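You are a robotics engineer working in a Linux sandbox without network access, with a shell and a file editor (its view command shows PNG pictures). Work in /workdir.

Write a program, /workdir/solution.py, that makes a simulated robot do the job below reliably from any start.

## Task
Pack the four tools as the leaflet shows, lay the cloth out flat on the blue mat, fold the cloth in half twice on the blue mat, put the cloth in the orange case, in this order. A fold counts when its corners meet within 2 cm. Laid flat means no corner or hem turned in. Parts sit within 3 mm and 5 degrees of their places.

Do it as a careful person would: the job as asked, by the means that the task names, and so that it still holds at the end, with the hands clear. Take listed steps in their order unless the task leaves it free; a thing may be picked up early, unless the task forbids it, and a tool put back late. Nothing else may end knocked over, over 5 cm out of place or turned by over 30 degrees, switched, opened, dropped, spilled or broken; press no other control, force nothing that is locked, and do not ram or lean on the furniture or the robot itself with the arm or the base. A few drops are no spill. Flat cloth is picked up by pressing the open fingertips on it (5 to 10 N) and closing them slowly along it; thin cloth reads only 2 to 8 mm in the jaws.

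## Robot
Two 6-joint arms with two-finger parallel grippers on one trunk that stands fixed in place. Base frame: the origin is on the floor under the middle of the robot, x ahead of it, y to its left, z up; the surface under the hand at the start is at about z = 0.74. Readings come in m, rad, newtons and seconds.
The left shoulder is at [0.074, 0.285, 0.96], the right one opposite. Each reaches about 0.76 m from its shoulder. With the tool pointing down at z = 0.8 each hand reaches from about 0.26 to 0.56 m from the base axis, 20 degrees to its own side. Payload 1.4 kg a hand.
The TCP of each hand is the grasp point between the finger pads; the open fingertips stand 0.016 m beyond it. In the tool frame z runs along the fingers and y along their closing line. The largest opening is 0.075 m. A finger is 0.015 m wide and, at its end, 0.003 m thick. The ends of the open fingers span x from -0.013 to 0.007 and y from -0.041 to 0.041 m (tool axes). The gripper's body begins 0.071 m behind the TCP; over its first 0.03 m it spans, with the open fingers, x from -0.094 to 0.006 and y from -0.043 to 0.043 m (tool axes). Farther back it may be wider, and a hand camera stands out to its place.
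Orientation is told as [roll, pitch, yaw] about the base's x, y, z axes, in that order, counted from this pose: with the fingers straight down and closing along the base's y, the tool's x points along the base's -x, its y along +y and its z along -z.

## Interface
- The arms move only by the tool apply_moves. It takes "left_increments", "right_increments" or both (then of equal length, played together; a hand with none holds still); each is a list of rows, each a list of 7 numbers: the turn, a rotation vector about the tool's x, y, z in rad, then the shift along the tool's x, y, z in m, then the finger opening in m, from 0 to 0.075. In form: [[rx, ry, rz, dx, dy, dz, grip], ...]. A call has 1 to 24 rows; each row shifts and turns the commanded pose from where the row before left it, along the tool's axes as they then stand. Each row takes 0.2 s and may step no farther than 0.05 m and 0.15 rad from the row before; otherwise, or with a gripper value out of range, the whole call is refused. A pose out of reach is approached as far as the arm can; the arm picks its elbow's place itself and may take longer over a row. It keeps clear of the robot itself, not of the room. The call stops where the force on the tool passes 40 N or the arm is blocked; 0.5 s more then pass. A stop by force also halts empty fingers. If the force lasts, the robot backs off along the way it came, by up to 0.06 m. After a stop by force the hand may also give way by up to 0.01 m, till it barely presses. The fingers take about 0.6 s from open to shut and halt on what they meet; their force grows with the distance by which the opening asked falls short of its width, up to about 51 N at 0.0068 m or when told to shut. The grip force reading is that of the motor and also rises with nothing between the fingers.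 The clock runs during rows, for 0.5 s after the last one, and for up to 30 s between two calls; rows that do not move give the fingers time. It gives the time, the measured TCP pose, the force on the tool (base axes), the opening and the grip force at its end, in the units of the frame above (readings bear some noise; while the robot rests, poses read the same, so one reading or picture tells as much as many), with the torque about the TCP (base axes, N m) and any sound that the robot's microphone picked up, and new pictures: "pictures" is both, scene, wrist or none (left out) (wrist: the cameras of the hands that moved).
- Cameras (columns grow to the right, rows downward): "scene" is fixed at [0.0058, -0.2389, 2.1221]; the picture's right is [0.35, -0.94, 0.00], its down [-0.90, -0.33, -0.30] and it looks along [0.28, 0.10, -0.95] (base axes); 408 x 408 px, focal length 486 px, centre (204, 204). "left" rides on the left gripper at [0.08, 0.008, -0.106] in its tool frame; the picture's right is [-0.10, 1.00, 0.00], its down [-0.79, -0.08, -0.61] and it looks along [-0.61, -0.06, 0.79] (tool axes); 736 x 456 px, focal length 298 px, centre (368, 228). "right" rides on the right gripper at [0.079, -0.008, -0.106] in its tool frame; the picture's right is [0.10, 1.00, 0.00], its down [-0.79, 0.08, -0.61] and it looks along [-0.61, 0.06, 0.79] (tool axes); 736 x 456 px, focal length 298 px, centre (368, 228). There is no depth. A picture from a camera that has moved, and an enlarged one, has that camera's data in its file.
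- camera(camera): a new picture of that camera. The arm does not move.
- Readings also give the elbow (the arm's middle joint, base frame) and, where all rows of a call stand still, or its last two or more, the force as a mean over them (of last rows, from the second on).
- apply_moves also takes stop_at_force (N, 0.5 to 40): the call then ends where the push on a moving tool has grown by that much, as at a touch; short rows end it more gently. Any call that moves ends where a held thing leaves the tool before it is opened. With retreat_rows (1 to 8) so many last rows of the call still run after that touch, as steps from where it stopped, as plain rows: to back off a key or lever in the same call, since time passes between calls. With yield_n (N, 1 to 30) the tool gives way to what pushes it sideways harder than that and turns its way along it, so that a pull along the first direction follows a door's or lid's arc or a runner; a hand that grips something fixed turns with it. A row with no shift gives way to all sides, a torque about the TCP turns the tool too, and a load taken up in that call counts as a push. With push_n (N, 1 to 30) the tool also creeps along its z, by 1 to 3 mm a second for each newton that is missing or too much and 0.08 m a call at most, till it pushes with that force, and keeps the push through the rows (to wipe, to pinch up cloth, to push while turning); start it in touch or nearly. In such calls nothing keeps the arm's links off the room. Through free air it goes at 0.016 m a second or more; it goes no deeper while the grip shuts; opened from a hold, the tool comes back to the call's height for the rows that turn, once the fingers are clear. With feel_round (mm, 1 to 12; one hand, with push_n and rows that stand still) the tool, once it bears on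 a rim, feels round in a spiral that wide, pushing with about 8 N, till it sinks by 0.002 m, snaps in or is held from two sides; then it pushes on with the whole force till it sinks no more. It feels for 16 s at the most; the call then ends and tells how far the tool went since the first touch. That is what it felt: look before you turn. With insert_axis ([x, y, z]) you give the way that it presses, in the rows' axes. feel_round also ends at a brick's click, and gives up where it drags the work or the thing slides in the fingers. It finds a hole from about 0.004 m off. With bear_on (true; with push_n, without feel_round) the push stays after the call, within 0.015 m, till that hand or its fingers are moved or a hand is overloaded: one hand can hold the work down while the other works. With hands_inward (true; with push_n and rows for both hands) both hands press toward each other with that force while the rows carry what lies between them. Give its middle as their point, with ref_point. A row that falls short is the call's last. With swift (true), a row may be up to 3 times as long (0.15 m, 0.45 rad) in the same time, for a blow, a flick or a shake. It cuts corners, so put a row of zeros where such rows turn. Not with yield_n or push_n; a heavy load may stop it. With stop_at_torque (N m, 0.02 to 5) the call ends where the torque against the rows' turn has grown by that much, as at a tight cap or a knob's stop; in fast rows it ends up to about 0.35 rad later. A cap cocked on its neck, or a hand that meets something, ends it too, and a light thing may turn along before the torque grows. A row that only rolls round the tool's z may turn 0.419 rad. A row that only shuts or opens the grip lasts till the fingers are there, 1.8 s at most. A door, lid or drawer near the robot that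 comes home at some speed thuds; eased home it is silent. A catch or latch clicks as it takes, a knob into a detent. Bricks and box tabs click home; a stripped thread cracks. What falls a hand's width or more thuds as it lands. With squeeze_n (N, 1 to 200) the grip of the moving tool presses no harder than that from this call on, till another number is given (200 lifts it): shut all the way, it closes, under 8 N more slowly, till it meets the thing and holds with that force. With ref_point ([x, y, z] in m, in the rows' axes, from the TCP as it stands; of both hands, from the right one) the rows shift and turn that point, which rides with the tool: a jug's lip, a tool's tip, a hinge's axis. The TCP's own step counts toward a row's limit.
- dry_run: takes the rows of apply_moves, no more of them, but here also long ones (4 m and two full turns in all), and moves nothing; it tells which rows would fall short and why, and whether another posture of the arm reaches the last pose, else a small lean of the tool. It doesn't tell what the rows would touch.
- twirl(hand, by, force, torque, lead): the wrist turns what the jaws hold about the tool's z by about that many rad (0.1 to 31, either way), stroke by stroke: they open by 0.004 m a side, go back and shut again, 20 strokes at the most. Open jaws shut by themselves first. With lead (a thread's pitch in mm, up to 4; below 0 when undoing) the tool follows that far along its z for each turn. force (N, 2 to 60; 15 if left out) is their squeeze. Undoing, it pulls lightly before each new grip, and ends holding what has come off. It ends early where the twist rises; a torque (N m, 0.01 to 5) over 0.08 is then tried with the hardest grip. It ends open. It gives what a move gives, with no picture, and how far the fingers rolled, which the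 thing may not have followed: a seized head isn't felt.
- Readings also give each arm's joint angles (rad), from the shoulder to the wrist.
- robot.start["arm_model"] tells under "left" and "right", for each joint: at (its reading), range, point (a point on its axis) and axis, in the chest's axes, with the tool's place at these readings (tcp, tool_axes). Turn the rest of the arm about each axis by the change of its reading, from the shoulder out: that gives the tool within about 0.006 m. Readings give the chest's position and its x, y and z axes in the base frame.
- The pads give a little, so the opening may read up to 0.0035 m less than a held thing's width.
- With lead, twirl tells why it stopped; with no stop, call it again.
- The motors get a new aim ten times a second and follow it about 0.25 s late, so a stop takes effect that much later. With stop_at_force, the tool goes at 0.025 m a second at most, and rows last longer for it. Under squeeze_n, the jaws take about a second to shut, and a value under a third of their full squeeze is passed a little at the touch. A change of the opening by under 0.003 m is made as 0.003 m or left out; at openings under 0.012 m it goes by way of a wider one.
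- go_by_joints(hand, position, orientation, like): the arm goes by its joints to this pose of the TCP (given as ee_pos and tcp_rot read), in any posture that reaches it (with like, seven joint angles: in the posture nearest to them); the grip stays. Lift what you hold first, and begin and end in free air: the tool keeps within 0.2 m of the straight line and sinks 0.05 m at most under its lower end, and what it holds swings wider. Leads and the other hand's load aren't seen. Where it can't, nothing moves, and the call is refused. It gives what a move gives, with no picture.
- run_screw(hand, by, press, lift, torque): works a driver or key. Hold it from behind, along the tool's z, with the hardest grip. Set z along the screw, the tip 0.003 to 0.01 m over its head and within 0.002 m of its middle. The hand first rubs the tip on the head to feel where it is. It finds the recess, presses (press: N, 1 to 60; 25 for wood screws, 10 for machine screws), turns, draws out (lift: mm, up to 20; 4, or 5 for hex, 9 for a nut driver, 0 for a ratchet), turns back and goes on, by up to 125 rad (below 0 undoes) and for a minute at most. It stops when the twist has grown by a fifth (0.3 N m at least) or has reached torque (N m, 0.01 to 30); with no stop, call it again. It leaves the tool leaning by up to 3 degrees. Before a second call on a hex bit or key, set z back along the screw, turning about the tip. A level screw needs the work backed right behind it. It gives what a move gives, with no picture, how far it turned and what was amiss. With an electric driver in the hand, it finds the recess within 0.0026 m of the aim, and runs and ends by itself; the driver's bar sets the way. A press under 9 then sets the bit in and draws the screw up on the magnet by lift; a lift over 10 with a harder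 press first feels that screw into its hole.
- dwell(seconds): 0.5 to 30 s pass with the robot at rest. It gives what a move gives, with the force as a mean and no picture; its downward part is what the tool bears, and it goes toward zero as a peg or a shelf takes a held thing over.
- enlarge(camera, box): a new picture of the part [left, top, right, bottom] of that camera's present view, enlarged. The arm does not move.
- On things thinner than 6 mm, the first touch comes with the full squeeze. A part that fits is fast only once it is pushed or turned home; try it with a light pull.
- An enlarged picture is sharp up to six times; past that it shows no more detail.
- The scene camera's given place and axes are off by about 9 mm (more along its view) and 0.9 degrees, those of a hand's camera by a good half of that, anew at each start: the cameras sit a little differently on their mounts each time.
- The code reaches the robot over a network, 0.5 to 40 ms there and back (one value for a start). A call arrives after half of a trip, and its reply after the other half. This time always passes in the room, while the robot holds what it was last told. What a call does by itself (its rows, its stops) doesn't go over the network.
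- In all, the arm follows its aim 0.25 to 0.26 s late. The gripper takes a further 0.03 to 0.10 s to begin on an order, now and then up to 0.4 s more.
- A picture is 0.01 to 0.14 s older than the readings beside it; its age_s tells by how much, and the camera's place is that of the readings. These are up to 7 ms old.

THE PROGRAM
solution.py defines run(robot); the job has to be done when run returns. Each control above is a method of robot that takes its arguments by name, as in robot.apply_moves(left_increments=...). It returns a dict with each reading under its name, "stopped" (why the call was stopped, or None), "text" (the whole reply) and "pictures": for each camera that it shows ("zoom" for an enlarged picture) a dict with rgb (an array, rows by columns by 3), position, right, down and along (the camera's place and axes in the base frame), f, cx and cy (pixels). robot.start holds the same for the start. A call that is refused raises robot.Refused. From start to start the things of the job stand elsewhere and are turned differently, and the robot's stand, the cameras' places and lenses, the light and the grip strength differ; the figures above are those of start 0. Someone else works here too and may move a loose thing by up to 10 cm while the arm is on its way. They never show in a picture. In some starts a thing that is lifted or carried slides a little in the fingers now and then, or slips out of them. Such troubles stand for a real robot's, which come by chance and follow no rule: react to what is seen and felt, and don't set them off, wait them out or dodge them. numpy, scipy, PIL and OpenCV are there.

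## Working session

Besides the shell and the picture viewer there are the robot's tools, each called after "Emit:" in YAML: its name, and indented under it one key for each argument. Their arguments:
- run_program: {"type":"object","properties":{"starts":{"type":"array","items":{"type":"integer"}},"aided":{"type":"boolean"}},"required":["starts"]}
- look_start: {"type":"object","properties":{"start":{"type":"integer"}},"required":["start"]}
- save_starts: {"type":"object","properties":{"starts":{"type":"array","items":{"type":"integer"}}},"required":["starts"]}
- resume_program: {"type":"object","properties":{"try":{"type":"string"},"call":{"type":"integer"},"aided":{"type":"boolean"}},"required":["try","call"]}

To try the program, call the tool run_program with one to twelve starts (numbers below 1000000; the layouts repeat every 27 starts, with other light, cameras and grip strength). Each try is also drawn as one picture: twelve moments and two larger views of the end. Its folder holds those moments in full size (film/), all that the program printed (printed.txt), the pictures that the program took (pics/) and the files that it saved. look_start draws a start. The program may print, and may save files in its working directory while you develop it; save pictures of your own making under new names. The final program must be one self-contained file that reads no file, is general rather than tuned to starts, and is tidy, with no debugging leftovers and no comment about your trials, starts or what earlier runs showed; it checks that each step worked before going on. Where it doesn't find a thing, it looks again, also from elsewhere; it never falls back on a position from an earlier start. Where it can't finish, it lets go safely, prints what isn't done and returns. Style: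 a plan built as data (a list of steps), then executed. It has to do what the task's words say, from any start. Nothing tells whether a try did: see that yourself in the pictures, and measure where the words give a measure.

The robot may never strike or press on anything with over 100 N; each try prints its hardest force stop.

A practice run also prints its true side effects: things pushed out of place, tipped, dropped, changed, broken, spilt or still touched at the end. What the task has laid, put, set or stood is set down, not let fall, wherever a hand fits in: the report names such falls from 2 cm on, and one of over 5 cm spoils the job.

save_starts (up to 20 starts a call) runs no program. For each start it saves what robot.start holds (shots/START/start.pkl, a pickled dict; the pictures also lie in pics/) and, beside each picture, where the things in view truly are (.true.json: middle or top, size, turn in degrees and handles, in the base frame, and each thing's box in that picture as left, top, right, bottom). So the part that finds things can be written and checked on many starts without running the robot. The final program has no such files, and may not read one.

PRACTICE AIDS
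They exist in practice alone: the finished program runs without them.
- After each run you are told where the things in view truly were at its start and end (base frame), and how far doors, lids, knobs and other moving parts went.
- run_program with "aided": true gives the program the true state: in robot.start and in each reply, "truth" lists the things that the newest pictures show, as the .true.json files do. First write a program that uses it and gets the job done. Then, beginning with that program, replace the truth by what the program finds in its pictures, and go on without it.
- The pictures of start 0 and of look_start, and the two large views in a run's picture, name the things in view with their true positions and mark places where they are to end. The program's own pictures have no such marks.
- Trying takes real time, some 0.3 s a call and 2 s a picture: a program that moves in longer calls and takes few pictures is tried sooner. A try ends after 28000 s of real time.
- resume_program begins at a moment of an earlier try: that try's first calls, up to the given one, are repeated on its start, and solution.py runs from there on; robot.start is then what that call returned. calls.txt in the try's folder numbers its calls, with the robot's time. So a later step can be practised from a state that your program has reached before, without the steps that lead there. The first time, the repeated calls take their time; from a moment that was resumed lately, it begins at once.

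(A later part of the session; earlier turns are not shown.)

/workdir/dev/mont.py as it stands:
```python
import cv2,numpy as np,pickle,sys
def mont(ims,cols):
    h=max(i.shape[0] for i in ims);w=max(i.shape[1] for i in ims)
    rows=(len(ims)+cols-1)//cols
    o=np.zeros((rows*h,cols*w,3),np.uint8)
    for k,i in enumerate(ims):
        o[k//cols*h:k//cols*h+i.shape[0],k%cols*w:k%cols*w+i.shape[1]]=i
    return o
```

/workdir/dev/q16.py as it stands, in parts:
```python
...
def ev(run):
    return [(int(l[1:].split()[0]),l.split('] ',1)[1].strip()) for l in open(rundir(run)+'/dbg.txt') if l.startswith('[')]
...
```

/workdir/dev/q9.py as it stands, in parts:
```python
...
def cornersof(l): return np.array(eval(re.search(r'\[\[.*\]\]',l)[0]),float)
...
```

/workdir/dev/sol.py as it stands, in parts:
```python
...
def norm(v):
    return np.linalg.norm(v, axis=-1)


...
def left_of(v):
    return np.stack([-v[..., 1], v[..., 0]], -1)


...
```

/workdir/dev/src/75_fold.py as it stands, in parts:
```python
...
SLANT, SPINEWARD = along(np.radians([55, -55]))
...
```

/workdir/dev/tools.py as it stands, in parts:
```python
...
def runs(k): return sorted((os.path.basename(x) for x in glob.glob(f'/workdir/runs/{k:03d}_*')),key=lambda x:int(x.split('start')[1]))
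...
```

```bash
cd /workdir/dev; cat q37.py; python q37.py 58; echo; python q37.py 71; ls /workdir/runs | sed 's/_.*//' | uniq -c | tail -28 | tr '\n' ';'
```

```text
from q16 import *
def variants(r):
    E=ev(r)
    for i,(n,l) in enumerate(E):
        if not l.startswith('cloth flat'): continue
        F=cornersof(l);far=F[:,0]>F[:,0].mean();left=F[:,1]>F[:,1].mean();idx=lambda f,s:int(np.flatnonzero((far==f)&(left==s))[0])
        order=[idx(True,False),idx(False,False),idx(False,True),idx(True,True)]
        face='AB'[int(sum(F[i,0]*F[(i+1)%4,1]-F[i,1]*F[(i+1)%4,0] for i in range(4))>0)]
        o=f'{r[:3]} {r[-3:]} {face} z{(F[order,2]-743).astype(int)}\n  1:';fold=1;v=''
        for _,x in E[i+1:]:
            if x.startswith(('cloth failed','cloth flat')): o+=' FAILED';break
            if x.startswith('variant'): v=x.split()[1]
            if x.startswith(('cloth once','cloth twice','cloth stowed')):
                C=cornersof(x)[order];tag=v if 'laid' in x else x[6:10]
                if fold==1:
                    o+=f' {tag} '+'/'.join('%d,%d'%(-(C[a]-C[b])[:2]@SLANT,(C[a]-C[b])[:2]@left_of(SLANT)) for a,b in((0,1),(3,2)))
                    if 'once' in x: fold=2;o+='\n  2:'
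                else:
                    w=SPINEWARD if 'stow' not in x else np.array([0,-1.]);d=C-C.mean(0)
                    o+=f' {tag} '+','.join('%d'%t for t in -d[:,:2]@w)+('|'+','.join('%d'%t for t in d[:,:2]@left_of(w)) if 'laid' not in x else '')+'(%d)'%max(norm((a-b)[:2]) for a in C for b in C)
                    if 'stow' in x: break
        print(o)
if __name__=='__main__':
  for k in sys.argv[1:]:
    for r in runs(int(k)): variants(r)
058 110 A z[4 0 0 2]
  1: once 1,3/-1,1
  2: twic 1,-8,2,3|5,17,-8,-15(35) stow 5,-3,-2,1|4,13,-7,-11(25)
058 111 B z[0 1 3 0]
  1: once 0,5/-2,3
  2: twic 0,-4,2,2|-6,5,6,-5(13) stow 2,-4,-1,3|-3,6,1,-4(12)
058 114 A z[0 0 9 0]
  1: once -9,0/-4,0
  2: twic 0,0,1,-1|1,0,0,-2(4) stow 0,0,0,-1|1,0,0,-1(2)
058 117 B z[ 2  0  0 14]
  1: once -6,-5/2,0
  2: twic 2,-6,1,2|-6,0,6,0(13) stow 0,-1,0,2|-5,1,4,0(10)
058 120 A z[ 0  7 13  3]
  1: once 0,5/4,5
  2: twic 0,-6,2,3|2,19,-5,-16(37) stow 0,-2,-1,3|1,13,-4,-11(25)
058 121 B z[8 0 0 0]
  1: once -7,-5/40,10
  2: FAILED
058 125 B z[ 0 11  0  0]
  1: once 3,-7/0,-2
  2: twic 1,-11,4,5|-15,5,8,1(25) stow 2,-3,0,1|-15,8,5,2(23)
058 129 A z[ 6  0 13  6]
  1: once -1,1/0,6
  2: twic 2,-6,1,3|-1,0,5,-3(10) stow 2,-4,-2,3|0,1,2,-2(8)
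058 130 B z[12 12  2 10]
  1: once -2,-3/0,0
  2: twic -3,-6,6,3|-2,0,5,-3(14) stow -3,-2,0,4|1,5,-2,-3(11)

071 110 A z[1 0 0 0]
  1: once -5,-3/-1,0
  2: twic 4,-14,5,4|3,13,0,-17(36) FAILED
071 111 B z[0 7 0 0]
  1: once -1,-3/-2,-1
  2: twic -1,-6,3,4|-13,0,7,6(21) FAILED
071 117 A z[ 0 19  0 11]
  1: once -4,-12/-7,-5
  2: FAILED
071 121 A z[1 0 1 0]
  1: once -15,-9/0,-5
  2: twic -10,-10,10,10|8,18,-12,-15(40) twic -10,-10,11,10|10,20,-15,-15(42) stow -16,-11,14,13|5,14,-8,-12(36)
071 123 A z[1 0 0 0]
  1: once 21,8/0,11
  2: FAILED
071 123 A z[ 1 14  0  0]
  1: once 2,-10/1,5
  2: twic 11,-25,-13,26|67,-41,-45,19(115) FAILED
071 125 B z[2 6 0 0]
  1: once 4,-6/-3,1
  2: twic -3,-5,3,6|-12,-1,7,6(21) twic -2,-4,1,6|-11,0,6,6(20) FAILED
071 127 A z[ 5  0  4 11]
  1: once -4,3/-15,5
  2: FAILED
071 129 B z[0 0 0 0]
  1: once -4,0/-5,0
  2: twic 0,-6,2,4|-11,3,10,-2(21) twic 0,-7,2,4|-10,3,8,-1(19) FAILED
071 130 A z[0 4 2 9]
  1: once 7,-15/18,-10
  2: twic -1,-26,18,10|-17,17,21,-22(54) FAILED
      1 044;      4 045;     12 046;     12 047;     12 048;     12 049;      1 050;      1 051;      1 052;      1 053;      1 054;      1 055;     12 056;      1 057;     12 058;      1 059;      1 060;      1 061;      1 062;      1 063;      1 064;      1 065;      1 066;      1 067;      1 068;      1 069;      1 070;     12 071;
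```

```bash
cd /workdir/dev; cat src/60_sheet.py; cat src/05_dbg.py | head -60; cat x0.py e30.py
```

```text
# ------------------------------------------------------- the cloth's outline

CLOTH = 0.308
AHEAD = np.array([1.0, 0.0])


class Corner:
    """A convex point of the cloth's outline; its flaw is below one if it looks like a free corner."""

    def __init__(self, sheet, index):
        self.index, self.point = index, sheet.rim[index]
        self.stretches = [sheet.stretch(index, way) for way in (1, -1)]
        self.lengths = [norm(stretch[-1] - stretch[0]) for stretch in self.stretches]
        self.inward = unit(sum(unit(sheet.walk(index, way, 0.03)[-1] - self.point) for way in (1, -1)))
        fits = [self.fitted([sheet.walk(index, way, reach)[3:] for way in (1, -1)]) for reach in (0.045, 0.08)]
        self.flaw, self.angle, self.apex = min(fits, key=lambda fit: fit[0])

    def fitted(self, arms):
        ways = np.array([unit(arm[len(arm) // 2:].mean(0) - arm[:len(arm) // 2].mean(0)) for arm in arms])
        angle = np.arccos(np.clip(ways[0] @ ways[1], -1, 1))
        gaps = [normal @ (arm.mean(0) - self.point) for normal, arm in zip(left_of(ways), arms)]
        apex = self.point + np.linalg.lstsq(left_of(ways), gaps, rcond=0.1)[0]
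        bluntness = (self.point - apex) @ self.inward
        flaws = (angle - np.pi / 2) / 0.4, max(bluntness - 0.003, 0) / 0.008, max(0.06 - min(self.lengths), 0) / 0.03
        return np.linalg.norm(flaws), angle, apex


class Sheet:
    """The patch of the table that the cloth covers in all of some views.

    Its area is told as a share of the whole cloth's, and its rim runs anticlockwise.
    """

    CELL, RIM_STEP = 0.0015, 0.002
    ORIGIN, CELLS = np.array([0.15, -0.62]), (920, 420)

    def __init__(self, views, level=MAT_Z + 0.002):
        rows, columns = np.indices(self.CELLS)
        grid = at(self.ORIGIN + self.CELL * np.dstack([columns, rows]), level)
        cloth, self.bare = np.zeros(self.CELLS, bool), np.zeros(self.CELLS, bool)
        for view in views:
            pixels = view.pixels(grid)
            inside = ((pixels > 1) & (pixels < view.size - 2)).all(-1)
            pixels = pixels[inside]
            free, yellow = view.free(pixels), is_cloth(view.rgb)
            cloth[inside] |= free & (view.sample(yellow, pixels) > 0.5)
            self.bare[inside] |= free & (view.sample(~yellow & ~is_yellowish(view.rgb), pixels) > 0.5)
        found = patches(grown(grown(cloth & ~self.bare, -1), 1), 0.002 / self.CELL ** 2)
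        if not found:
            raise Trouble("the cloth is not in view")
        self.views, self.mask = views, ndimage.binary_fill_holes(found[0])
        self.area = self.mask.sum() * (self.CELL / CLOTH) ** 2
        inside, outside = (cv2.distanceTransform(m.astype(np.uint8), cv2.DIST_L2, 5) for m in (self.mask, ~self.mask))
        self.depths = (inside - outside) * self.CELL
        self.hidden = self.spots(grown(self.mask, 3) & grown(~cloth & ~self.bare & ~self.mask, -1))
        rim = ndimage.gaussian_filter1d(outline(self.mask)[0][::-1] * self.CELL + self.ORIGIN, 1.2, 0, mode="wrap")
        run = np.r_[0, np.cumsum(norm(np.diff(rim, axis=0)))]
        self.rim = np.array([np.interp(np.arange(0, run[-1], self.RIM_STEP), run, x) for x in rim.T]).T
        self.middle = self.spots(self.mask).mean(0)
        DBG.dump("sheet", dict(rim=self.rim, views=[getattr(v, "n", 0) for v in views], hidden=self.hidden))  #dbg

    def spots(self, mask):
        return self.ORIGIN + self.CELL * np.argwhere(mask)[:, ::-1]

    def depth(self, points):
        """How far points lie inside the rim."""
        cells = (np.asarray(points) - self.ORIGIN) / self.CELL
        return ndimage.map_coordinates(self.depths, [cells[..., 1], cells[..., 0]], order=1, mode="nearest")

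    def walk(self, index, way, length):
        return self.rim[(index + way * np.arange(int(length / self.RIM_STEP))) % len(self.rim)]

    def stretch(self, index, way):
        """The rim from a point on, for as long as it runs straight."""
        points = self.walk(index, way, 1.25 * CLOTH)
        offsets = points - points[0]
        chords = unit(offsets)
        strays = np.abs(np.tril(left_of(chords) @ offsets.T)).max(1)
        bent = np.flatnonzero(strays > 0.008 + 0.03 * norm(offsets))
        if not len(bent):
            return points
        last = np.abs(offsets[:bent[0]] @ left_of(chords[bent[0]])).argmax()
        return points[:max(last, bent[0] - 20, 2) + 1]

    def corners(self):
        back, ahead = (unit(np.roll(self.rim, k, 0) - self.rim) for k in (9, -9))
        turn = np.arctan2((left_of(-back) * ahead).sum(1), (-back * ahead).sum(1))
        peaks = (turn == ndimage.maximum_filter1d(turn, 21, mode="wrap")) & (turn > 0.6)
        return [Corner(self, index) for index in np.flatnonzero(peaks)]

    def footing(self, pose, width, reach):
        """The least shift that puts a hand's open fingertips wholly on the cloth, or as much so as may be."""
        ends = carried(box((-0.007, 0.007), (-width / 2 - 0.0015, width / 2 + 0.0015), (TIP,)), *pose)[:, :2]
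        shifts = box(*[np.arange(-reach, reach + 1e-6, 0.002)] * 2, (0,))[:, :2]
        depth = self.depth(ends + shifts[:, None]).min(1)
        return shifts[(norm(shifts) + 6 * np.maximum(0.006 - depth, 0)).argmin()]

    def frame(self, ahead=AHEAD):
        """The corners of the least rectangle around the rim, anticlockwise from the near right one, facing ahead."""
        points = cv2.boxPoints(cv2.minAreaRect((self.rim * 1000).astype(np.float32))) / 1000.0
        offsets = points - points.mean(0)
        return points[np.argsort(wrap(bearing(offsets) - bearing(ahead)))]

    def quad(self, ahead=AHEAD):
        """The rim's outermost points toward the frame's corners."""
        frame = self.frame(ahead)
        outward = unit(frame - np.roll(frame, 1, 0)) + unit(frame - np.roll(frame, -1, 0))
        return self.rim[(self.rim @ outward.T).argmax(0)]

    def square(self, ahead=AHEAD):
        """Where the lines meet that run along the middle parts of the four sides; curled corners do not shift them."""
        frame, lines = self.frame(ahead), []
        for start, end in zip(frame, np.roll(frame, -1, 0)):
            way = unit(end - start)
            run, depth = (self.rim - start) @ way, (self.rim - start) @ left_of(way)
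            near = (np.abs(run / norm(end - start) - 0.5) < 0.36) & (depth < 0.04)
            run, depth, weights = run[near], depth[near], None
            for _ in range(3):
                slope, offset = np.polyfit(run, depth, 1, w=weights)
                weights = 1 / (1 + np.maximum(depth - slope * run - offset, 0) / 0.002)
            normal = left_of(way + slope * left_of(way))
            lines.append(np.r_[normal, normal @ (start + offset * left_of(way))])
        return np.array([np.linalg.solve(pair[:, :2], pair[:, 2]) for pair in np.stack([np.roll(lines, 1, 0), lines], 1)])

    def side_middle(self, ahead, side):
        """The rim's point halfway along the right, far, left or near side (0 to 3), and the way inward from it."""
        start, end = np.roll(self.square(ahead), -side, 0)[:2]
        middle, inward = (start + end) / 2, left_of(unit(end - start))
        return middle - self.depth([middle + 0.01 * inward])[0] * inward + 0.01 * inward, inward

    def sides(self, ahead=AHEAD):
        """The lengths of the quad's right, far, left and near side, and how far the rim caves in and bulges at each."""
        quad = self.quad(ahead)
        depths = self.depth(np.linspace(quad, np.roll(quad, -1, 0), 21, axis=1)[:, 2:-2])
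        DBG.log("sides", *[np.round(x * 1000).astype(int) for x in (norm(np.roll(quad, -1, 0) - quad), -depths.min(1), depths.max(1))], round(self.area, 3), np.round(self.middle, 3))  #dbg
        return norm(np.roll(quad, -1, 0) - quad), -depths.min(1), depths.max(1)

    def trimmed(self, views, least):
        """The outline that more views leave, which must keep a least share of its area."""
        sheet = Sheet(self.views + views)
        DBG.log("trimmed", round(sheet.area / self.area, 3))  #dbg
        if sheet.area < least * self.area:
            raise Trouble("the cloth has been moved")
        return sheet


np.set_printoptions(legacy='1.25',suppress=True,linewidth=200)
import pickle as _pickle, time as _time, json as _json
def _freeze(o):
    if isinstance(o,dict): return {k:_freeze(v) for k,v in o.items()}
    if type(o) in(list,tuple): return type(o)(_freeze(v) for v in o)
    if globals().get(type(o).__name__) is type(o) and hasattr(o,'__dict__'): return {'__cls__':type(o).__name__,**_freeze(vars(o))}
    return o
def _thaw(o):
    if isinstance(o,dict):
        d={k:_thaw(v) for k,v in o.items()}
        if '__cls__' in d:
            c=globals()[d.pop('__cls__')];x=c.__new__(c);vars(x).update(d);return x
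        return d
    if type(o) in(list,tuple): return type(o)(_thaw(v) for v in o)
    return o
class _Proxy:
    def __init__(s,r): s._r=r; s.start=r.start; s.Refused=r.Refused
    def __getattr__(s,n):
        f=getattr(s._r,n)
        def g(**k):
            t=_time.time(); r=f(**k); DBG.n+=1; DBG.real+=_time.time()-t
            if r.get('truth'):
                for x in r['truth']: DBG.truth[x['name']]=x
            if 'time_s' in r: DBG.t=r['time_s']
            odd=[f'{a}: {r[a]}' for a in r if 'out of reach' in a or 'sound' in a or 'heard' in a]
            if r.get('stopped'): odd.append('STOP '+r['stopped'])
            if odd and n!='dry_run': DBG.log('!!',*odd)
            return r
        return g
class _Dbg:
    f=None;n=0;t=0;real=0;truth={};k=0;t0=_time.time()
    def start(s,rig):
        s.rig=rig; s.raw=rig.robot; s.scene=getattr(s,'scene',None) or rig.robot.start['pictures']['scene']; rig.robot=_Proxy(rig.robot); s.f=open('dbg.txt','w')
        for x in rig.robot.start.get('truth') or []: s.truth[x['name']]=x
    def log(s,*a):
        print(f'[{s.n} {s.t:.0f}s {_time.time()-s.t0:.0f}r]',*a,file=s.f,flush=True)
    def view(s,hand,v,pic):
        a=s.rig.arms.get(hand)
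        d=dict(hand=hand,n=s.n,p=v.p,R=v.R,f=v.f,centre=v.centre,gain=v.gain,mat=s.rig.mat,truth=dict(s.truth))
        if a: d.update(pose=a.pose,lens=a.lens(),opening=a.opening,q=a.q,model=a.model,poses={h:(b.pose,b.opening) for h,b in s.rig.arms.items()})
        _pickle.dump(d,open(f'v{s.n:04d}.pkl','wb')); v.n=s.n
    def off(s,name,pose):
        t=s.truth.get(name)
        if not t or 'blue mat' not in s.truth: return ''
        p,R=pose;c=np.array([0.037,0,0.018]) if name=='service case' else np.array([0,0,t['size'][2]/2]);m=s.rig.mat;q=p+R@c
        q=place((0,0,-m[2]),q-[m[0],m[1],0])+[*s.truth['blue mat']['top'][:2],0];yaw=np.degrees(bearing(R[:,0])-m[2])-t['yaw']-90*(name!='dusting brush')
        return f"off {np.round((q-t['centre'])*1000,1)} {wrap(yaw,180)*(name[-5:] not in 'spray torch'):.1f}"
    def shape(s,v,shape,pose):
        g=np.indices(v.size//2).reshape(2,-1).T*2.0;m=(shape.beyond(v,g,pose)<0).reshape(v.size//2).T;im=np.clip(v.rgb*1.5,0,255)[::2,::2].copy();im[m&~grown(m,-1)]=255;im[v.blocked[::2,::2]]*=0.5
        s.image(shape.name[-4:],im)
    def rel(s,name):
        t=s.truth.get(name);c=s.truth.get('service case')
        return f"true {np.round((np.array(t['centre'])-c['centre']+[0.037,0,0.014-t['size'][2]/2])*1000).astype(int)} yaw {t['yaw']} tilt {t['tilt']}" if t and c else ''
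    def cloth(s,tag):
        c=s.truth.get('cloth')
        if c: s.log('cloth',tag,(np.array(c['own_corners'])*1000).round().astype(int).tolist(),c['lies_open'],c['top_z'])
    def image(s,name,im):
        cv2.imwrite(f'd{s.n:04d}_{name}.jpg',np.clip(im,0,255).astype(np.uint8)[...,::-1] if im.ndim==3 else np.clip(im,0,255).astype(np.uint8),[cv2.IMWRITE_JPEG_QUALITY,90])
    def begin(s,rig,robot): return rig,0
    def dump(s,name,obj): _pickle.dump(_freeze(obj),open(f'{name}{s.n:04d}.pkl','wb'))
import glob as _glob
def cached(rig,robot):
    for f in sorted(_glob.glob('/workdir/runs/*/calib*.pkl'))[::-1]+_glob.glob('/workdir/runs/011_start*/state0028.pkl'):
        st=_thaw(_pickle.load(open(f,'rb')))
        if np.allclose(st['scene']['position'],robot.start['pictures']['scene']['position']):
            for h,a in rig.arms.items():
                for k in('model','spread','sightings'): setattr(a,k,st['arms'][h][k])
            rig.mat=st['rig']['mat'];DBG.truth.update({**st['truth'],**DBG.truth});return True
def find_state(robot):
    best=None
    for f in sorted(_glob.glob('/workdir/runs/*/state*.pkl'))[::-1][:600]:
        st=_pickle.load(open(f,'rb'))
        d=sum(norm(st['arms'][h]['reading'][0]-robot.start[h+'_ee_pos']) for h in SIDE)+abs(st.get('t',robot.start['time_s'])-robot.start['time_s'])*0.002
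        if d<0.003 and (best is None or d<best[0]): best=d,f
    print(best[1][-32:]);return DBG.resume(robot,best[1])
def resync(rig):
    for h,a in rig.arms.items():
        p,R=a.reading;r=rig.robot.go_by_joints(hand=h,position=[float(x) for x in p],orientation=[float(x) for x in Rotation.from_matrix(R@DOWN).as_euler('xyz')]);a.command=(p,R);a.read(r)
def blocks(rig):
    _blocks(rig);rig.blocks={k:b if type(b) is list else [b] for k,b in rig.blocks.items()}
def _blocks(rig):
    rig.blocks.pop('case',None);T=DBG.truth;l=T['case leaflet'];rig.blocks['leaflet']=Block([*l['centre'][:2],np.radians(l['yaw']+90)],(0.0965,0.21),1.005,lean=0.4)
    c=np.array(T['service case']['centre'][:2])
    for k,(d,h) in enumerate((((0,.104),(.143,.002)),((0,-.104),(.143,.002)),((-.141,0),(.002,.106)),((.104,0),(.039,.106)))): rig.blocks['case%d'%k]=Block([*(c+d),0],h,0.776)
    rig.blocks['packed']=Block([c[0]+0.102,c[1],0],(0.026,0.095),0.85)
    rig.blocks['tray']=Block([rig.mat[0]+0.02,rig.mat[1]+0.585,0],(0.085,0.065),0.77)
    rig.blocks.pop('tools',None)
    for n,r,t in(('screen spray',0.018,0.847),('module puller',0.03,0.805),('dusting brush',0.021,0.83),('pocket torch',0.014,0.825)):
        if n in T: rig.blocks[n]=Block([*T[n]['centre'][:2],0],(0,0),t,radius=r)
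VIEWS=[[0.41, 0.04, 0.9, 0.27, 0.5, -0.08],[0.35, 0.15, 0.9, 1.16, 0.52, 0.67],[0.36, 0.34, 0.89, -0.09, -0.21, 0.6],[0.3, 0.19, 0.95, 1.44, -0.1, 0.42],[0.5, 0.26, 0.95, 0.73, 0.24, 0.95],[0.39, 0.3, 0.9, 1.43, 0.63, -0.62]]
def park0(rig,h): rig.park(h)
def calibrate0(rig,robot,hands=('right','left')):
    rig.mat=m=find_mat([View(robot.start['pictures'][c]) for c in('scene','left','right')])
    if DBG.truth: rig.mat=m=np.r_[DBG.truth['blue mat']['top'][:2],0]
    for h in SIDE: rig.look(h)
    park0(rig,'left')
    for h in hands:
        s=SIDE[h]
        for c in VIEWS:
            rig.travel({h:([c[0]+0.5*(m[0]-0.41),m[1]*0.8+s*c[1],c[2]],aim(-s*c[3],c[4],0,-s*c[5]),None)},rest=1)
            rig.look(h)
        if h!=hands[-1]: park0(rig,h)
    DBG.dump('calib',dict(arms={h:vars(a) for h,a in rig.arms.items()},rig=dict(mat=rig.mat),truth=DBG.truth,scene=dict(position=DBG.scene['position'])))
def run(robot):
    rig,extra=find_state(robot);resync(rig)
    truth_things(rig) if 0 else None
    rig.sheet=watch_mat(rig);DBG.cloth("flat0");DBG.cloth("once")
    try: fold_again(rig)
    except Trouble as t: DBG.log("TROUBLE",t,where(t));print(t);DBG.cloth("failed")
```

```bash
cd /workdir/dev; cat > q46.py <<'E'
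from q16 import *
for k in sys.argv[1:]:
  for r in runs(int(k)):
    E=ev(r)
    for i,(n,l) in enumerate(E):
        if not l.startswith('cloth flat'): continue
        F=cornersof(l);far=F[:,0]>F[:,0].mean();left=F[:,1]>F[:,1].mean()
        try: order=[int(np.flatnonzero((far==f)&(left==s))[0]) for f,s in((1,0),(0,0),(0,1),(1,1))]
        except: continue
        face='AB'[int(sum(F[i,0]*F[(i+1)%4,1]-F[i,1]*F[(i+1)%4,0] for i in range(4))>0)]
        o=f'{r[:3]} {r[-3:]} {face}{order[0]%2} {order}';done=0
        for _,x in E[i+1:]:
            if x.startswith(('cloth failed','cloth flat ')): break
            if x.startswith('cloth once'):
                C=cornersof(x)[order];o+=' 1: %4d,%3d/%3d,%3d'%tuple(v for a,b in((0,1),(3,2)) for v in(-(C[a]-C[b])[:2]@SLANT,(C[a]-C[b])[:2]@left_of(SLANT)))
            if x.startswith('cloth twice'):
                C=cornersof(x)[order];d=(C-C.mean(0))[:,:2];a=d@left_of(SPINEWARD);b=-d@SPINEWARD
                o+='  S %4d Ib %3d It %3d  L %3d Lb %3d Lt %3d gap %d'%((a[2]+a[3]-a[0]-a[1])/2,a[1]-a[0],a[2]-a[3],(b[2]+b[3]-b[0]-b[1])/2,b[1]-b[0],b[2]-b[3],max(norm(p-q) for p in d for q in d));break
        print(o)
E
python q46.py 46 47 48 49 56 58 71 | sort -k3,3 -s
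```

```text
048 114 A0 [0, 1, 2, 3] 1:    0, -3/-22,-20  S   26 Ib   2 It -15  L  -6 Lb  -4 Lt  23 gap 41
048 120 A0 [0, 1, 2, 3] 1:   -9,-18/ -3,-12  S  -24 Ib -150 It -86  L  51 Lb -39 Lt  -3 gap 156
048 127 A0 [0, 1, 2, 3] 1:   -8,-11/-23,-32
049 204 A0 [0, 1, 2, 3] 1:   -7,-12/ -2,  0
049 211 A0 [2, 3, 0, 1] 1:   -6, -4/  6,  4  S    2 Ib  14 It  10  L   2 Lb -11 Lt  -4 gap 19
056 114 A0 [0, 1, 2, 3] 1:   -6,  2/-23,-14  S   17 Ib  15 It -17  L  -1 Lb  -8 Lt  23 gap 38
056 117 A0 [0, 1, 2, 3] 1:  -10, -6/  0, -5  S   18 Ib  -4 It  -3  L  15 Lb -17 Lt   0 gap 32
056 123 A0 [0, 1, 2, 3] 1:   -2,  0/ -1, -2  S    6 Ib   3 It   4  L   8 Lb  -5 Lt   0 gap 13
071 117 A0 [2, 3, 0, 1] 1:   -4,-12/ -7, -5
071 121 A0 [0, 1, 2, 3] 1:  -15, -9/  0, -5  S  -27 Ib   9 It   3  L  20 Lb   0 Lt   0 gap 40
071 123 A0 [0, 1, 2, 3] 1:   21,  8/  0, 11
071 123 A0 [0, 1, 2, 3] 1:    2,-10/  1,  5  S  -25 Ib -109 It -64  L  13 Lb -37 Lt -40 gap 115
071 127 A0 [0, 1, 2, 3] 1:   -4,  3/-15,  5
071 130 A0 [2, 3, 0, 1] 1:    7,-15/ 18,-10  S    0 Ib  35 It  43  L  28 Lb -24 Lt   8 gap 54
048 110 A1 [3, 0, 1, 2] 1:   -5, -3/ -1, -1  S   -6 Ib  -1 It   6  L   0 Lb  -1 Lt   0 gap 10
048 117 A1 [3, 0, 1, 2] 1:   -2, -7/ 13, -9  S  -41 Ib  17 It  56  L  -4 Lb   7 Lt  16 gap 80
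048 129 A1 [3, 0, 1, 2] 1:    1, -1/ -2,  3  S   -1 Ib   5 It   1  L   2 Lb  -4 Lt   0 gap 7
048 130 A1 [3, 0, 1, 2] 1:  -15, -4/ -4, -5  S  -67 Ib -227 It -90  L  26 Lb -35 Lt -51 gap 229
049 202 A1 [3, 0, 1, 2] 1:   11,  9/ 14,  5  S  -23 Ib  45 It  15  L  11 Lb -12 Lt  -8 gap 57
056 129 A1 [3, 0, 1, 2] 1:   -7,  8/-12,  4  S    0 Ib  -4 It   7  L   4 Lb  -9 Lt  -3 gap 10
056 130 A1 [3, 0, 1, 2] 1:  -21,  5/ -5,  4  S   -7 Ib -15 It  12  L  12 Lb  -1 Lt  -3 gap 25
058 110 A1 [1, 2, 3, 0] 1:    1,  3/ -1,  1  S  -23 Ib  12 It   6  L   6 Lb  -9 Lt   0 gap 35
058 114 A1 [1, 2, 3, 0] 1:   -9,  0/ -4,  0  S   -2 Ib  -1 It   2  L   0 Lb  -1 Lt   3 gap 4
058 120 A1 [3, 0, 1, 2] 1:    0,  5/  4,  5  S  -21 Ib  16 It  11  L   6 Lb  -6 Lt  -1 gap 37
058 129 A1 [1, 2, 3, 0] 1:   -1,  1/  0,  6  S    1 Ib   1 It   8  L   4 Lb  -8 Lt  -2 gap 10
071 110 A1 [1, 2, 3, 0] 1:   -5, -3/ -1,  0  S  -16 Ib  10 It  18  L   9 Lb -18 Lt   1 gap 36
048 111 B0 [2, 1, 0, 3] 1:   -2, -5/ -5, -8  S    7 Ib   0 It   1  L   8 Lb  -4 Lt   1 gap 14
048 125 B0 [2, 1, 0, 3] 1:    8,  5/ -5,  5  S  -10 Ib  26 It  -7  L  11 Lb  -1 Lt   0 gap 29
049 208 B0 [0, 3, 2, 1] 1:    0, -9/  1, -3  S  -15 Ib  16 It  -5  L  14 Lb -14 Lt   4 gap 35
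049 210 B0 [2, 1, 0, 3] 1:   -6, -5/  0, -6  S   14 Ib   2 It   5  L   7 Lb  -6 Lt  -1 gap 19
056 110 B0 [0, 3, 2, 1] 1:    0, -6/ -6, -1  S   -2 Ib   1 It   3  L   8 Lb  -8 Lt  -1 gap 14
056 111 B0 [2, 1, 0, 3] 1:    2, -8/ -2,  5  S    0 Ib  17 It   6  L  15 Lb -23 Lt  -2 gap 31
058 117 B0 [0, 3, 2, 1] 1:   -6, -5/  2,  0  S    7 Ib   6 It   5  L   4 Lb  -8 Lt  -1 gap 13
058 125 B0 [2, 1, 0, 3] 1:    3, -7/  0, -2  S    9 Ib  21 It   6  L   9 Lb -12 Lt   0 gap 25
058 130 B0 [2, 1, 0, 3] 1:   -2, -3/  0,  0  S    2 Ib   2 It   8  L  10 Lb  -3 Lt   2 gap 14
071 111 B0 [2, 1, 0, 3] 1:   -1, -3/ -2, -1  S   13 Ib  13 It   1  L   7 Lb  -4 Lt  -1 gap 21
071 125 B0 [2, 1, 0, 3] 1:    4, -6/ -3,  1  S   13 Ib  11 It   0  L   9 Lb  -1 Lt  -2 gap 21
071 129 B0 [2, 1, 0, 3] 1:   -4,  0/ -5,  0  S    8 Ib  14 It  12  L   7 Lb  -6 Lt  -1 gap 21
048 121 B1 [1, 0, 3, 2] 1:    0,  5/ -2,  8  S   -4 Ib   8 It  16  L   1 Lb   2 Lt   7 gap 18
049 201 B1 [3, 2, 1, 0] 1:   -1,  0/ 14, 22  S    4 Ib   5 It  19  L   0 Lb  -4 Lt -19 gap 27
049 205 B1 [1, 0, 3, 2] 1:  -24, 24/  0, 11  S  -17 Ib  -1 It  11  L  15 Lb   6 Lt  -3 gap 31
056 127 B1 [3, 2, 1, 0] 1:   -9,  0/ -3, 10  S   -1 Ib  11 It  29  L  -1 Lb  -2 Lt  -3 gap 29
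058 111 B1 [1, 0, 3, 2] 1:    0,  5/ -2,  3  S    1 Ib  11 It  12  L   5 Lb  -4 Lt   0 gap 13
058 121 B1 [1, 0, 3, 2] 1:   -7, -5/ 40, 10
```

```bash
cd /workdir/dev; cat > q47.py <<'E'
from q16 import *
for k in sys.argv[1:]:
  for r in runs(int(k)):
    E=ev(r)
    for i,(n,l) in enumerate(E):
        if not l.startswith('cloth flat'): continue
        F=cornersof(l);far=F[:,0]>F[:,0].mean();left=F[:,1]>F[:,1].mean()
        try: order=[int(np.flatnonzero((far==f)&(left==s))[0]) for f,s in((1,0),(0,0),(0,1),(1,1))]
        except: continue
        o=f'{r[:3]} {r[-3:]} p{order[0]%2}';st=0
        for _,x in E[i+1:]:
            if x.startswith(('cloth failed','cloth flat ')): break
            if x.startswith('cloth once'): st=1
            if st and x.startswith(('cloth once','cloth bared','cloth pinched')):
                C=cornersof(x)[order];o+=' %s %3d,%3d/%3d,%3d'%(x[6:9],*[v for a,b in((0,1),(3,2)) for v in(-(C[a]-C[b])[:2]@SLANT,(C[a]-C[b])[:2]@left_of(SLANT))])
            if st and x.startswith(('cloth hung','cloth laid','cloth twice','cloth stowed')):
                C=cornersof(x)[order];d=(C-C.mean(0))[:,:2];w=SPINEWARD if 'stow' not in x else np.array([0,-1.]);a=d@left_of(w);b=-d@w
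                o+=' |%s %3d %3d %3d'%(x[6:9],(a[2]+a[3]-a[0]-a[1])/2,a[1]-a[0],a[2]-a[3])
        if '|' in o: print(o)
E
python q47.py 56 58 71; grep -h "toe right" /workdir/runs/058_start1{10,11,14,25}/dbg.txt | cut -c1-90
```

```text
056 110 p0 onc   0, -6/ -6, -1 bar   3, -9/ -7,  2 pin   5, -6/  1,  1 |hun  -8   7   6 |lai  -1   0   6 |twi  -2   1   3 |sto -10   4   1
056 111 p0 onc   2, -8/ -2,  5 bar   6,-10/  0,  7 pin  15, -8/  3,  4 |hun   2  12  10 |lai   0  17   6 |twi   0  17   6 |sto   1   6   5
056 114 p0 onc  -6,  2/-23,-14 bar  -6,  0/-26,-13 pin   6, -1/-22,-18 |hun  16  21 -12 |lai  18  15 -17 |twi  17  15 -17 |sto  11  18 -21
056 117 p0 onc -10, -6/  0, -5 bar  -8,-10/  0, -2 pin  -1,-14/  0,  0 |hun  20   4   3 |lai  17  -4  -3 |twi  18  -4  -3
056 123 p0 onc  -2,  0/ -1, -2 bar  -2, -1/ -1, -1 pin   6,  0/  1,  1 |hun  10   7   9 |lai   6   3   4 |twi   6   3   4 |sto   1   6   1
056 127 p1 onc  -9,  0/ -3, 10 bar -10, -4/ -3, 14 pin  -2,  0/  7, 12 |hun   2  13  43 |lai  -1  11  30 |twi  -1  11  29 |sto  -1   8  27
056 129 p1 onc  -7,  8/-12,  4 bar  -7,  3/-11, 14 pin   0, -3/  0,  9 |hun  -3   2   3 |lai   0  -4   7 |twi   0  -4   7 |sto   3  -2   8
056 130 p1 onc -21,  5/ -5,  4 bar -21,  4/ -4,  6 pin -19,  5/  5,  4 |hun  -4 -16  14 |lai  -7 -15  11 |twi  -7 -15  12 |sto  -1   0   9
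058 110 p1 onc   1,  3/ -1,  1 bar   0,  3/ -1,  3 pin   7, -1/  3,  1 |hun -16  16   0 |lai -21  13   6 |hun -21  17  -3 |lai -23   8   5 |hun -20  14   8 |lai -24  11   6 |hun -18  15  11 |lai -23  12   7 |twi -23  12   6 |sto -18   9   4
058 111 p1 onc   0,  5/ -2,  3 bar   0,  4/ -3,  5 pin   3, -1/  2,  4 |hun   0  14   6 |lai   2  11  17 |hun   9  14  24 |lai   4  12  17 |hun   4  15   9 |lai   3  11  17 |hun  14  18  30 |lai   1  11  11 |twi   1  11  12 |sto  -3   9   5
058 114 p1 onc  -9,  0/ -4,  0 bar -10, -6/ -6,  4 pin   1,  1/  1, -1 |hun   0   0   2 |lai   2  -3   4 |hun   0   0   3 |lai   1  -3   2 |hun   0   2   0 |lai   3  -1   1 |hun   0   4   4 |lai  -1   0   2 |twi  -2  -1   2 |sto  -1  -1   1
058 117 p0 onc  -6, -5/  2,  0 bar  -6, -7/  3,  2 pin   5, -5/  2,  3 |hun  17   9   8 |lai  14   3   3 |hun   5   8   5 |lai  10   5   5 |hun   2  18   6 |lai   9   6   5 |hun   4  10   2 |lai   6   5   5 |twi   7   6   5 |sto   4   7   4
058 120 p1 onc   0,  5/  4,  5 bar  -1,  4/  4,  6 pin   1,  1/  7,  5 |hun -24  15  10 |lai -23   0  11 |hun -23  12  11 |lai -18   2  11 |hun -16  16  14 |lai -16   9  11 |hun -18  18  14 |lai -21  16  11 |twi -21  16  11 |sto -15  12   7
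058 125 p0 onc   3, -7/  0, -2 bar   4, -9/  0,  0 pin  12, -7/  6,  0 |hun  10  21   6 |lai  11  14   5 |hun  13  21   6 |lai  16  11   4 |hun   7  27   4 |lai  13  17   5 |hun  11  22   4 |lai   9  23   6 |twi   9  21   6 |sto   7  23   3
058 129 p1 onc  -1,  1/  0,  6 bar   0,  0/  3,  9 pin   2,  1/  5,  3 |hun  -1   1   2 |lai   0   0   8 |hun  -1   5   2 |lai   2  -4   7 |hun  -3  12   2 |lai   0   1   8 |hun  -2   6   2 |lai   1   1   8 |twi   1   1   8 |sto   0   2   5
058 130 p0 onc  -2, -3/  0,  0 bar  -1, -6/  0,  2 pin   6, -5/  1,  1 |hun  -3   4   2 |lai   3   1   4 |hun   1   4   9 |lai   0   5   6 |hun  -1   2   3 |lai  -2   1   8 |hun  -2   9  10 |lai   2   2   8 |twi   2   2   8 |sto  -6   4   1
071 110 p1 onc  -5, -3/ -1,  0 bar  -5, -4/ -1,  1 pin  10, -8/ 17, -4 |hun -12  11  21 |lai -16  10  18 |twi -16  10  18
071 111 p0 onc  -1, -3/ -2, -1 bar  -1, -5/ -1, -1 pin  10, -4/  6,  0 |hun  13  19   5 |lai  14  13   1 |twi  13  13   1
071 121 p0 onc -15, -9/  0, -5 bar -14,-13/  0, -1 pin   6,-16/  4, -2 |hun -25   9   0 |lai -27   9   4 |twi -27   9   3 |twi -31   9   0 |sto -20   9   4
071 123 p0 onc   2,-10/  1,  5 bar   2,-10/  1,  5 pin   5,-16/ -2, 15 |hun  -1 -80 -64 |lai -21 -108 -59 |twi -25 -109 -64
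071 125 p0 onc   4, -6/ -3,  1 bar   3, -7/ -3,  3 pin  13, -5/  1,  2 |hun  13  16   3 |lai  13  11   0 |twi  13  11   0 |twi  12  11   0
071 129 p0 onc  -4,  0/ -5,  0 bar  -5, -2/ -5,  1 pin  14, -1/  6,  1 |hun   8  18  14 |lai   8  14  13 |twi   8  14  12 |twi   7  13   9
071 130 p0 onc   7,-15/ 18,-10 bar   6,-14/ 18,-10 pin  20,-21/ 33,-12 |hun  16  32  66 |lai  -2  38  43 |twi   0  35  43
[197 371s 890r] toe right [-4.2 -0.3 -0.8  0.   2.3] [53. -5.  0.]
[199 373s 897r] toe right [-3.8 -0.2  0.7  6.4  2.3] [53. -7.  0.]
[201 374s 902r] toe right [-2.2  0.1  1.9  0.   2.4] [53. -7.  0.]
[203 375s 907r] toe right [ 2.2 -0.5  1.9  6.4  2.5] [52. -7.  0.]
[205 377s 914r] toe right [ 2.2  1.5 -3.3  5.6 -0.7] [52. 30.  0.]
[211 392s 905r] toe right [-1.8 -0.3 -0.1  0.   1.1] [55. -5.  0.]
[213 394s 910r] toe right [-8.6  0.5  0.3  0.   1.3] [55. -6.  0.]
[215 396s 915r] toe right [-3.8 -0.2  0.   0.   1. ] [55. -5.  0.]
[217 398s 920r] toe right [-1.   0.   1.2  3.2  1.3] [55. -7.  0.]
[219 399s 924r] toe right [ 1.8 -0.3  1.1  5.6  1.2] [55. -6.  0.]
[221 401s 930r] toe right [ 1.4  2.6 -3.8  6.  -1.4] [55. 27.  0.]
[245 479s 1219r] toe right [-5.8 -1.5  2.7  0.   1. ] [56. -5. -0.]
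[247 481s 1225r] toe right [-3.4 -1.1  4.5  3.2  1.1] [56. -6.  0.]
[249 482s 1230r] toe right [ 1.4 -1.9  4.6  3.2  0.9] [56. -6.  0.]
[251 484s 1236r] toe right [ 0.6 -1.4  0.7  6.  -0.9] [56. 30. -0.]
[143 265s 622r] toe right [-3.  -1.   1.1  0.   1.7] [59. -5.  0.]
[145 267s 628r] toe right [-6.2 -0.5  1.2  0.   1.5] [59. -5. -0.]
[147 269s 633r] toe right [ 0.2 -1.1  2.8  4.4  2.1] [58. -6.  0.]
[149 270s 636r] toe right [ 1.8 -1.4  3.2  8.   1.6] [58. -6.  0.]
[151 272s 642r] toe right [ 2.2 -2.1 -2.1  0.   0.8] [58. 27. -0.]
```

```bash
cd /workdir/dev; cat q43.py; cat q16.py | head -30; cat e43.py; cat tools.py | head -50
```

```text
from q16 import *
from tools import *
def meta(r,n): return pickle.load(open(f'{rundir(r)}/v{n:04d}.pkl','rb'))
ims=[]
for k in sys.argv[1:]:
  for r in runs(int(k)):
    E=ev(r);ns=viewnums(r)
    on=[n for n,l in E if l.startswith('cloth once')];tw=[(n,l) for n,l in E if l.startswith('cloth twice')]
    if not tw: continue
    on=max(n for n in on if n<tw[0][0]);F=cornersof([l for n,l in E if l.startswith('cloth flat') and n<on][-1])
    far=F[:,0]>F[:,0].mean();left=F[:,1]>F[:,1].mean();idx=lambda f,s:int(np.flatnonzero((far==f)&(left==s))[0])
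    order=[idx(True,False),idx(False,False),idx(False,True),idx(True,True)]
    d=cornersof(tw[0][1])[order][:,:2]@left_of(SPINEWARD);S=(d[0]+d[1]-d[2]-d[3])/2
    toes=[n for n,l in E if l.startswith('toe left') and on<n<tw[0][0]];pin=[n for n,l in E if l.startswith('beneath') and on<n<tw[0][0]][-1]
    hov=max(n for n in ns if n<toes[0]-1 and meta(r,n)['hand']=='left')
    v=fullview(r,hov);sh=Sheet([v]);q=sh.quad(SLANT);L=left_of(SLANT)
    p,R=meta(r,toes[-1])['pose'];tip=(p+TIP*R[:,2])[:2]
    V=sheetviews(r,min(checkpoints(r),key=lambda c:abs(c-on-0.5)));s4=Sheet(V);q4=s4.quad(SLANT)
    rt=[n for n,l in E if l.startswith('toe right') and on<n<tw[0][0]][-1];p,R=meta(r,rt)['pose'];tipr=(p+TIP*R[:,2])[:2]
    print(r[:3],r[-3:],'S%+3d'%S,'e hover %+.1f len %.0f'%((tip-(q[1]+q[2])/2)@L*1000,norm(q[1]-q[2])*1000),'e quad %+.1f len %.0f'%((tip-(q4[1]+q4[2])/2)@L*1000,norm(q4[1]-q4[2])*1000),'e mid %+.1f'%((tip-s4.side_middle(SLANT,1)[0])@L*1000),'right %+.1f'%((tipr-(q4[0]+q4[3])/2)@L*1000),[l for n,l in E if l.startswith('shut') and on<n<=pin][-1][-32:])
    if pin+1 in ns:
        im=raw(r,pin+1)[90:330,40:700].copy();im=cv2.resize(im,None,fx=0.55,fy=0.55,interpolation=cv2.INTER_AREA);cv2.putText(im,f'{r[:3]} {r[-3:]} S{S:+.0f}',(2,14),0,0.5,(255,255,255),1);ims.append(im)
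show(ims,4)
from q9 import *
def ev(run):
    return [(int(l[1:].split()[0]),l.split('] ',1)[1].strip()) for l in open(rundir(run)+'/dbg.txt') if l.startswith('[')]
SL=SLANT
if __name__=='__main__':
  for r in runs(int(sys.argv[1])):
    E=ev(r)
    for i,(n,l) in enumerate(E):
        if l!='FLAT': continue
        j=next((k for k in range(i,len(E)) if E[k][1].startswith(('cloth once','cloth failed'))),None)
        if j is None: continue
        C=cornersof(E[i+1][1]);pin=[x for _,x in E[i:j] if x.startswith('PINCH')]
        print(r[-3:],n,'flat z',(C[:,2]-743).astype(int).tolist(),'len',norm(np.roll(C,-1,0)-C).astype(int).tolist(),E[i-1][1][6:].split('] 0')[0][:70],[x for _,x in E[i:j] if x.startswith('shut')][0][5:].replace("'",'').replace('.0,',',').replace('.0]',']'))
        for _,x in E[i+2:j+1]:
            if x.startswith(('cloth laid','cloth once')):
                C=cornersof(x);u=C[:,:2]@left_of(SL);o=np.argsort(u);s=''
                for a,b in (o[:2],o[2:]):
                    a,b=(a,b) if C[a,:2]@SL<C[b,:2]@SL else (b,a);d=C[b]-C[a];s+=' | along %d across %d z %d %d'%(d[:2]@SL,d[:2]@left_of(SL),C[a,2]-743,C[b,2]-743)
                print('    ',x[6:10],s,E[j+2][1] if 'once' in x and j+2<len(E) else '')
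def _pop():
    L=open('/workdir/dev/queue.txt').read().splitlines();open('/workdir/dev/queue.txt','w').write('\n'.join(L[1:])+'\n');return eval('dict(%s)'%L[0]),L[0]
def relax(rig,shake=0.012):
    rig.park('left');inward=take_spine(rig,rig.sheet);arm=rig.arms['right'];h=attitude(arm.pose[1])[0];DBG.cloth('r-taken')
    site=site_on_mat(rig,[max(rig.mat[0]-0.06,0.355),0.02+0.7*rig.mat[1]],CLOTH/4+0.03);way=-inward;depth=CLOTH/2-0.012
    end=site+(depth-CLOTH/4)*way;start=end-(depth+0.04)*way;tip=arm.tip
    carry_cloth(rig,[{'right':(at(tip[:2]+(start-tip[:2])*u**2,tip[2]+(MAT_Z+depth+0.04-tip[2])*np.sin(u*np.pi/2)),h)} for u in np.linspace(0.15,1,6)],rest=2);DBG.cloth('r-hung')
    if shake:
        for k in range(6): rig.nudge('right',at(left_of(way)*shake*(1 if k in(0,5) else 2)*(-1)**k,0.0),1) if 0 else None
        p,R=arm.command;rig.follow({'right':[(p+at(left_of(way)*shake*s,0.0),R,0.0) for s in(1,1,-1,-1,1,1,-1,-1,0)]},rest=5);DBG.cloth('r-shaken')
    carry_cloth(rig,[{'right':(at(start+s*(end-start),MAT_Z+0.011+z*(depth-0.004)),h)} for s,z in DOUBLED_ARC],step=0.028)
    rig.shift(['right'],np.zeros(3),grip=0.026,rows=2,rest=1);rig.shift(['right'],0.07*UP,step=0.018);DBG.cloth('r-laid')
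def run(robot):
    V,text=_pop();S=_pickle.load(open('/workdir/dev/e43.pkl','rb'))
    rig,extra=DBG.resume(robot,S['state']);DBG.log('variant',text);rig.take_in(robot.start);L,Rr=rig.arms['left'],rig.arms['right'];L.grip=Rr.grip=WIDE
    Rr.command=forward('right',Rr.joints_for(*Rr.pressing(*Rr.pose,FIRM)))[:2]
    p,R=L.reading;L.read(rig.robot.go_by_joints(hand='left',position=[float(x) for x in p],orientation=[float(x) for x in Rotation.from_matrix(R@DOWN).as_euler('xyz')]));L.command=(p,R)
    width,force=V.get('w',WIDE),V.get('f',FIRM);R=aim(S['heading'],V.get('tilt',0.31),V.get('bank',0.0))
    crease=Stance(rig,'left',S['spot']+V.get('e',2.5)*0.001*left_of(SLANT),S['inward']);depth=V.get('d',2.5)*0.001
    p=crease.pose(crease.spot+depth*crease.inward,R)[0];rig.go('left',p+0.03*UP,R,width,rest=1)
    try: crease.take(R,force,depth)
    except Trouble as t: print('loose')
    poses={'right':(at(Rr.pose[0],Rr.pose[0][2]),Rr.pose[1]),'left':(at(L.pose[0],p[2]),R)}
    def pressing(grips,forces): return {h:(*rig.arms[h].pressing(*poses[h],forces[h]),grips[h]) for h in poses}
    F=dict(right=FIRM,left=force)
    if 'phase' in V:
        rig.trace([pressing(dict(right=0.0,left=V['phase']),F)],rows=V.get('rows',1),rest=3);F['left']=V.get('f2',2.0);rig.trace([pressing(dict(right=0.0,left=V['phase']),F)],rows=2,rest=1)
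    rig.trace([pressing(dict(right=0.0,left=0.0),F)],rows=V.get('rows',1),rest=2)
    DBG.log("shut",{h:(rig.arms[h].opening,np.round((rig.arms[h].pose[0]-poses[h][0])*1000).tolist()) for h in poses});rig.look('left',learn=False,closely=True)
    rig.shift(poses,0.025*UP,step=0.02,rest=1);DBG.log('beneath',[a.opening for a in rig.arms.values()]);rig.look('left',learn=False);DBG.cloth('pinched')
    if not L.holding: return print('empty')
    rig.shift(poses,0.06*UP,step=0.03,rest=1);rig.look('left',learn=False);DBG.cloth('tent')
    lay_doubled(rig,site_on_mat(rig,[max(rig.mat[0]-0.06,0.355),0.02+0.7*rig.mat[1]],CLOTH/4+0.03),SPINEWARD)
    if V.get('top'): topple_ridge(rig,SIDE,SPINEWARD)
    else: rig.shift(SIDE,np.zeros(3),grip=0.026,rows=2,rest=1);rig.shift(SIDE,0.07*UP,step=0.018)
    DBG.cloth('twice')
    def tell():
        C=np.array(DBG.truth['cloth']['own_corners'])[S['order']]*1000;d=C-C.mean(0)
        print(text,np.round(-d[:,:2]@SPINEWARD),np.round(d[:,:2]@left_of(SPINEWARD)),round(max(norm((a-b)[:2]) for a in C for b in C)));return max(norm((a-b)[:2]) for a in C for b in C)
    rig.look('left',learn=False)
    tell();rig.sheet=watch_mat(rig);smooth_top_layer(rig,rig.sheet);rig.look('right',learn=False);tell()
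import glob,pickle,json,os,re,sys
from sol import *
from mont import mont
np.set_printoptions(precision=3,suppress=True,linewidth=160)
def rundir(r): return r if r.startswith('/') else '/workdir/runs/'+r.replace('_s','_start').replace('starttart','start')
def picfile(run,n):
    ns=viewnums(run);f=sorted(glob.glob(f'{rundir(run)}/pics/*.png'),key=lambda x:int(os.path.basename(x).split('_')[0]));return f[len(f)-len(ns)+ns.index(n)]
def viewnums(run): return sorted(int(x[-8:-4]) for x in glob.glob(f'{rundir(run)}/v????.pkl'))
def raw(run,n): return cv2.imread(picfile(run,n))
def getview(run,n):
    d=pickle.load(open(f'{rundir(run)}/v{n:04d}.pkl','rb'));f=picfile(run,n);j=json.load(open(f[:-4]+'.json'));j['rgb']=cv2.imread(f)[:,:,::-1]
    v=View(j,d['gain']);v.p,v.R=d['p'],d['R'];v.d=d;v.n=n
    return v
def show(ims,cols,name='m1',scale=1):
    o=mont([np.clip(i,0,255).astype(np.uint8) for i in ims],cols)
    if scale!=1: o=cv2.resize(o,None,fx=scale,fy=scale,interpolation=cv2.INTER_AREA if scale<1 else cv2.INTER_CUBIC)
    cv2.imwrite(f'/workdir/dev/{name}.png',o)
def ortho(v,x0,x1,y0,y1,z,res):
    X,Y=np.meshgrid(np.arange(x1,x0,-res),np.arange(y1,y0,-res),indexing='ij')
    return v.sample(v.rgb,v.pixels(at(np.dstack([X,Y]),z)))[...,::-1].copy()
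def fit(im,w=736,h=456):
    s=min(w/im.shape[1],h/im.shape[0]);im=cv2.resize(im,None,fx=s,fy=s,interpolation=cv2.INTER_AREA if s<1 else cv2.INTER_CUBIC)
    return cv2.copyMakeBorder(im,0,max(0,h-im.shape[0]),0,max(0,w-im.shape[1]),0)[:h,:w]
def checkpoints(run): return sorted(int(x[-8:-4]) for x in glob.glob(f'{rundir(run)}/state????.pkl'))
def topview(run,n,c=None,half=0.26,res=0.0013,z=0.745):
    v=getview(run,n);t=v.d['truth'].get('cloth');c=v.d['mat'] if c is None else c
    im=np.ascontiguousarray(ortho(v,c[0]-half,c[0]+half,c[1]-half,c[1]+half,z,res))
    if t:
        for k,p in enumerate(t['own_corners']): u=(int((c[1]+half-p[1])/res),int((c[0]+half-p[0])/res));cv2.circle(im,u,2,(0,0,255),-1);cv2.putText(im,str(k),u,0,0.5,(0,0,255),1)
    cv2.putText(im,f'{run[-7:]} {n}',(2,14),0,0.5,(255,255,255),1);return im
def log(run,pat='.',skip='register|travel|viewp|settle',w=190):
    for l in open(rundir(run)+'/dbg.txt').read().splitlines():
        if re.search(pat,l) and not re.search(skip,l):
            l=re.sub(r'\[(\d+) \d+s \d+r\]',r'\1',l).replace(', ',' ').replace("'",'').replace('stopped in row','').replace('; the commanded pose is now the measured one','');l=re.sub(r' +',' ',l);l=re.sub(r'(?<!\d)0\.','.',l);print(l[:w])
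DBG.dump=lambda *a:None
DBG.log=lambda *a:None
def fullview(run,n):
    v=getview(run,n);d=v.d;h=d['hand'];sol=[]
    for k,((p,R),o) in d['poses'].items():
        sol+=[s@R.T+p for s in finger_solids(o)+HAND_BODY+HAND_CAMERA*(k!=h)]
    v.blocked=grown(v.shadow(sol+[PLATFORM]),v.f/45);return v
def drawsheet(run,S,n,c=None,half=0.26,res=0.0019,corners=True):
    c=S.middle if c is None else c;im=topview(run,n,c,half,res)
    px=lambda p:np.round(np.c_[(c[1]+half-np.atleast_2d(p)[:,1])/res,(c[0]+half-np.atleast_2d(p)[:,0])/res]).astype(np.int32)
    cv2.polylines(im,[px(S.rim)],True,(0,0,0),1)
    for u in px(S.hidden) if len(S.hidden) else []: cv2.circle(im,tuple(u),1,(255,0,255))
    for k in S.corners() if corners else []:
        u=px(k.point)[0];good=k.flaw<1;cv2.circle(im,tuple(u),4,(0,255,0) if good else (255,255,255),1)
        if k.flaw<2: cv2.putText(im,f'{k.flaw:.1f}',tuple(u+[4,12]),0,0.4,(255,255,255),1)
        if good:
```

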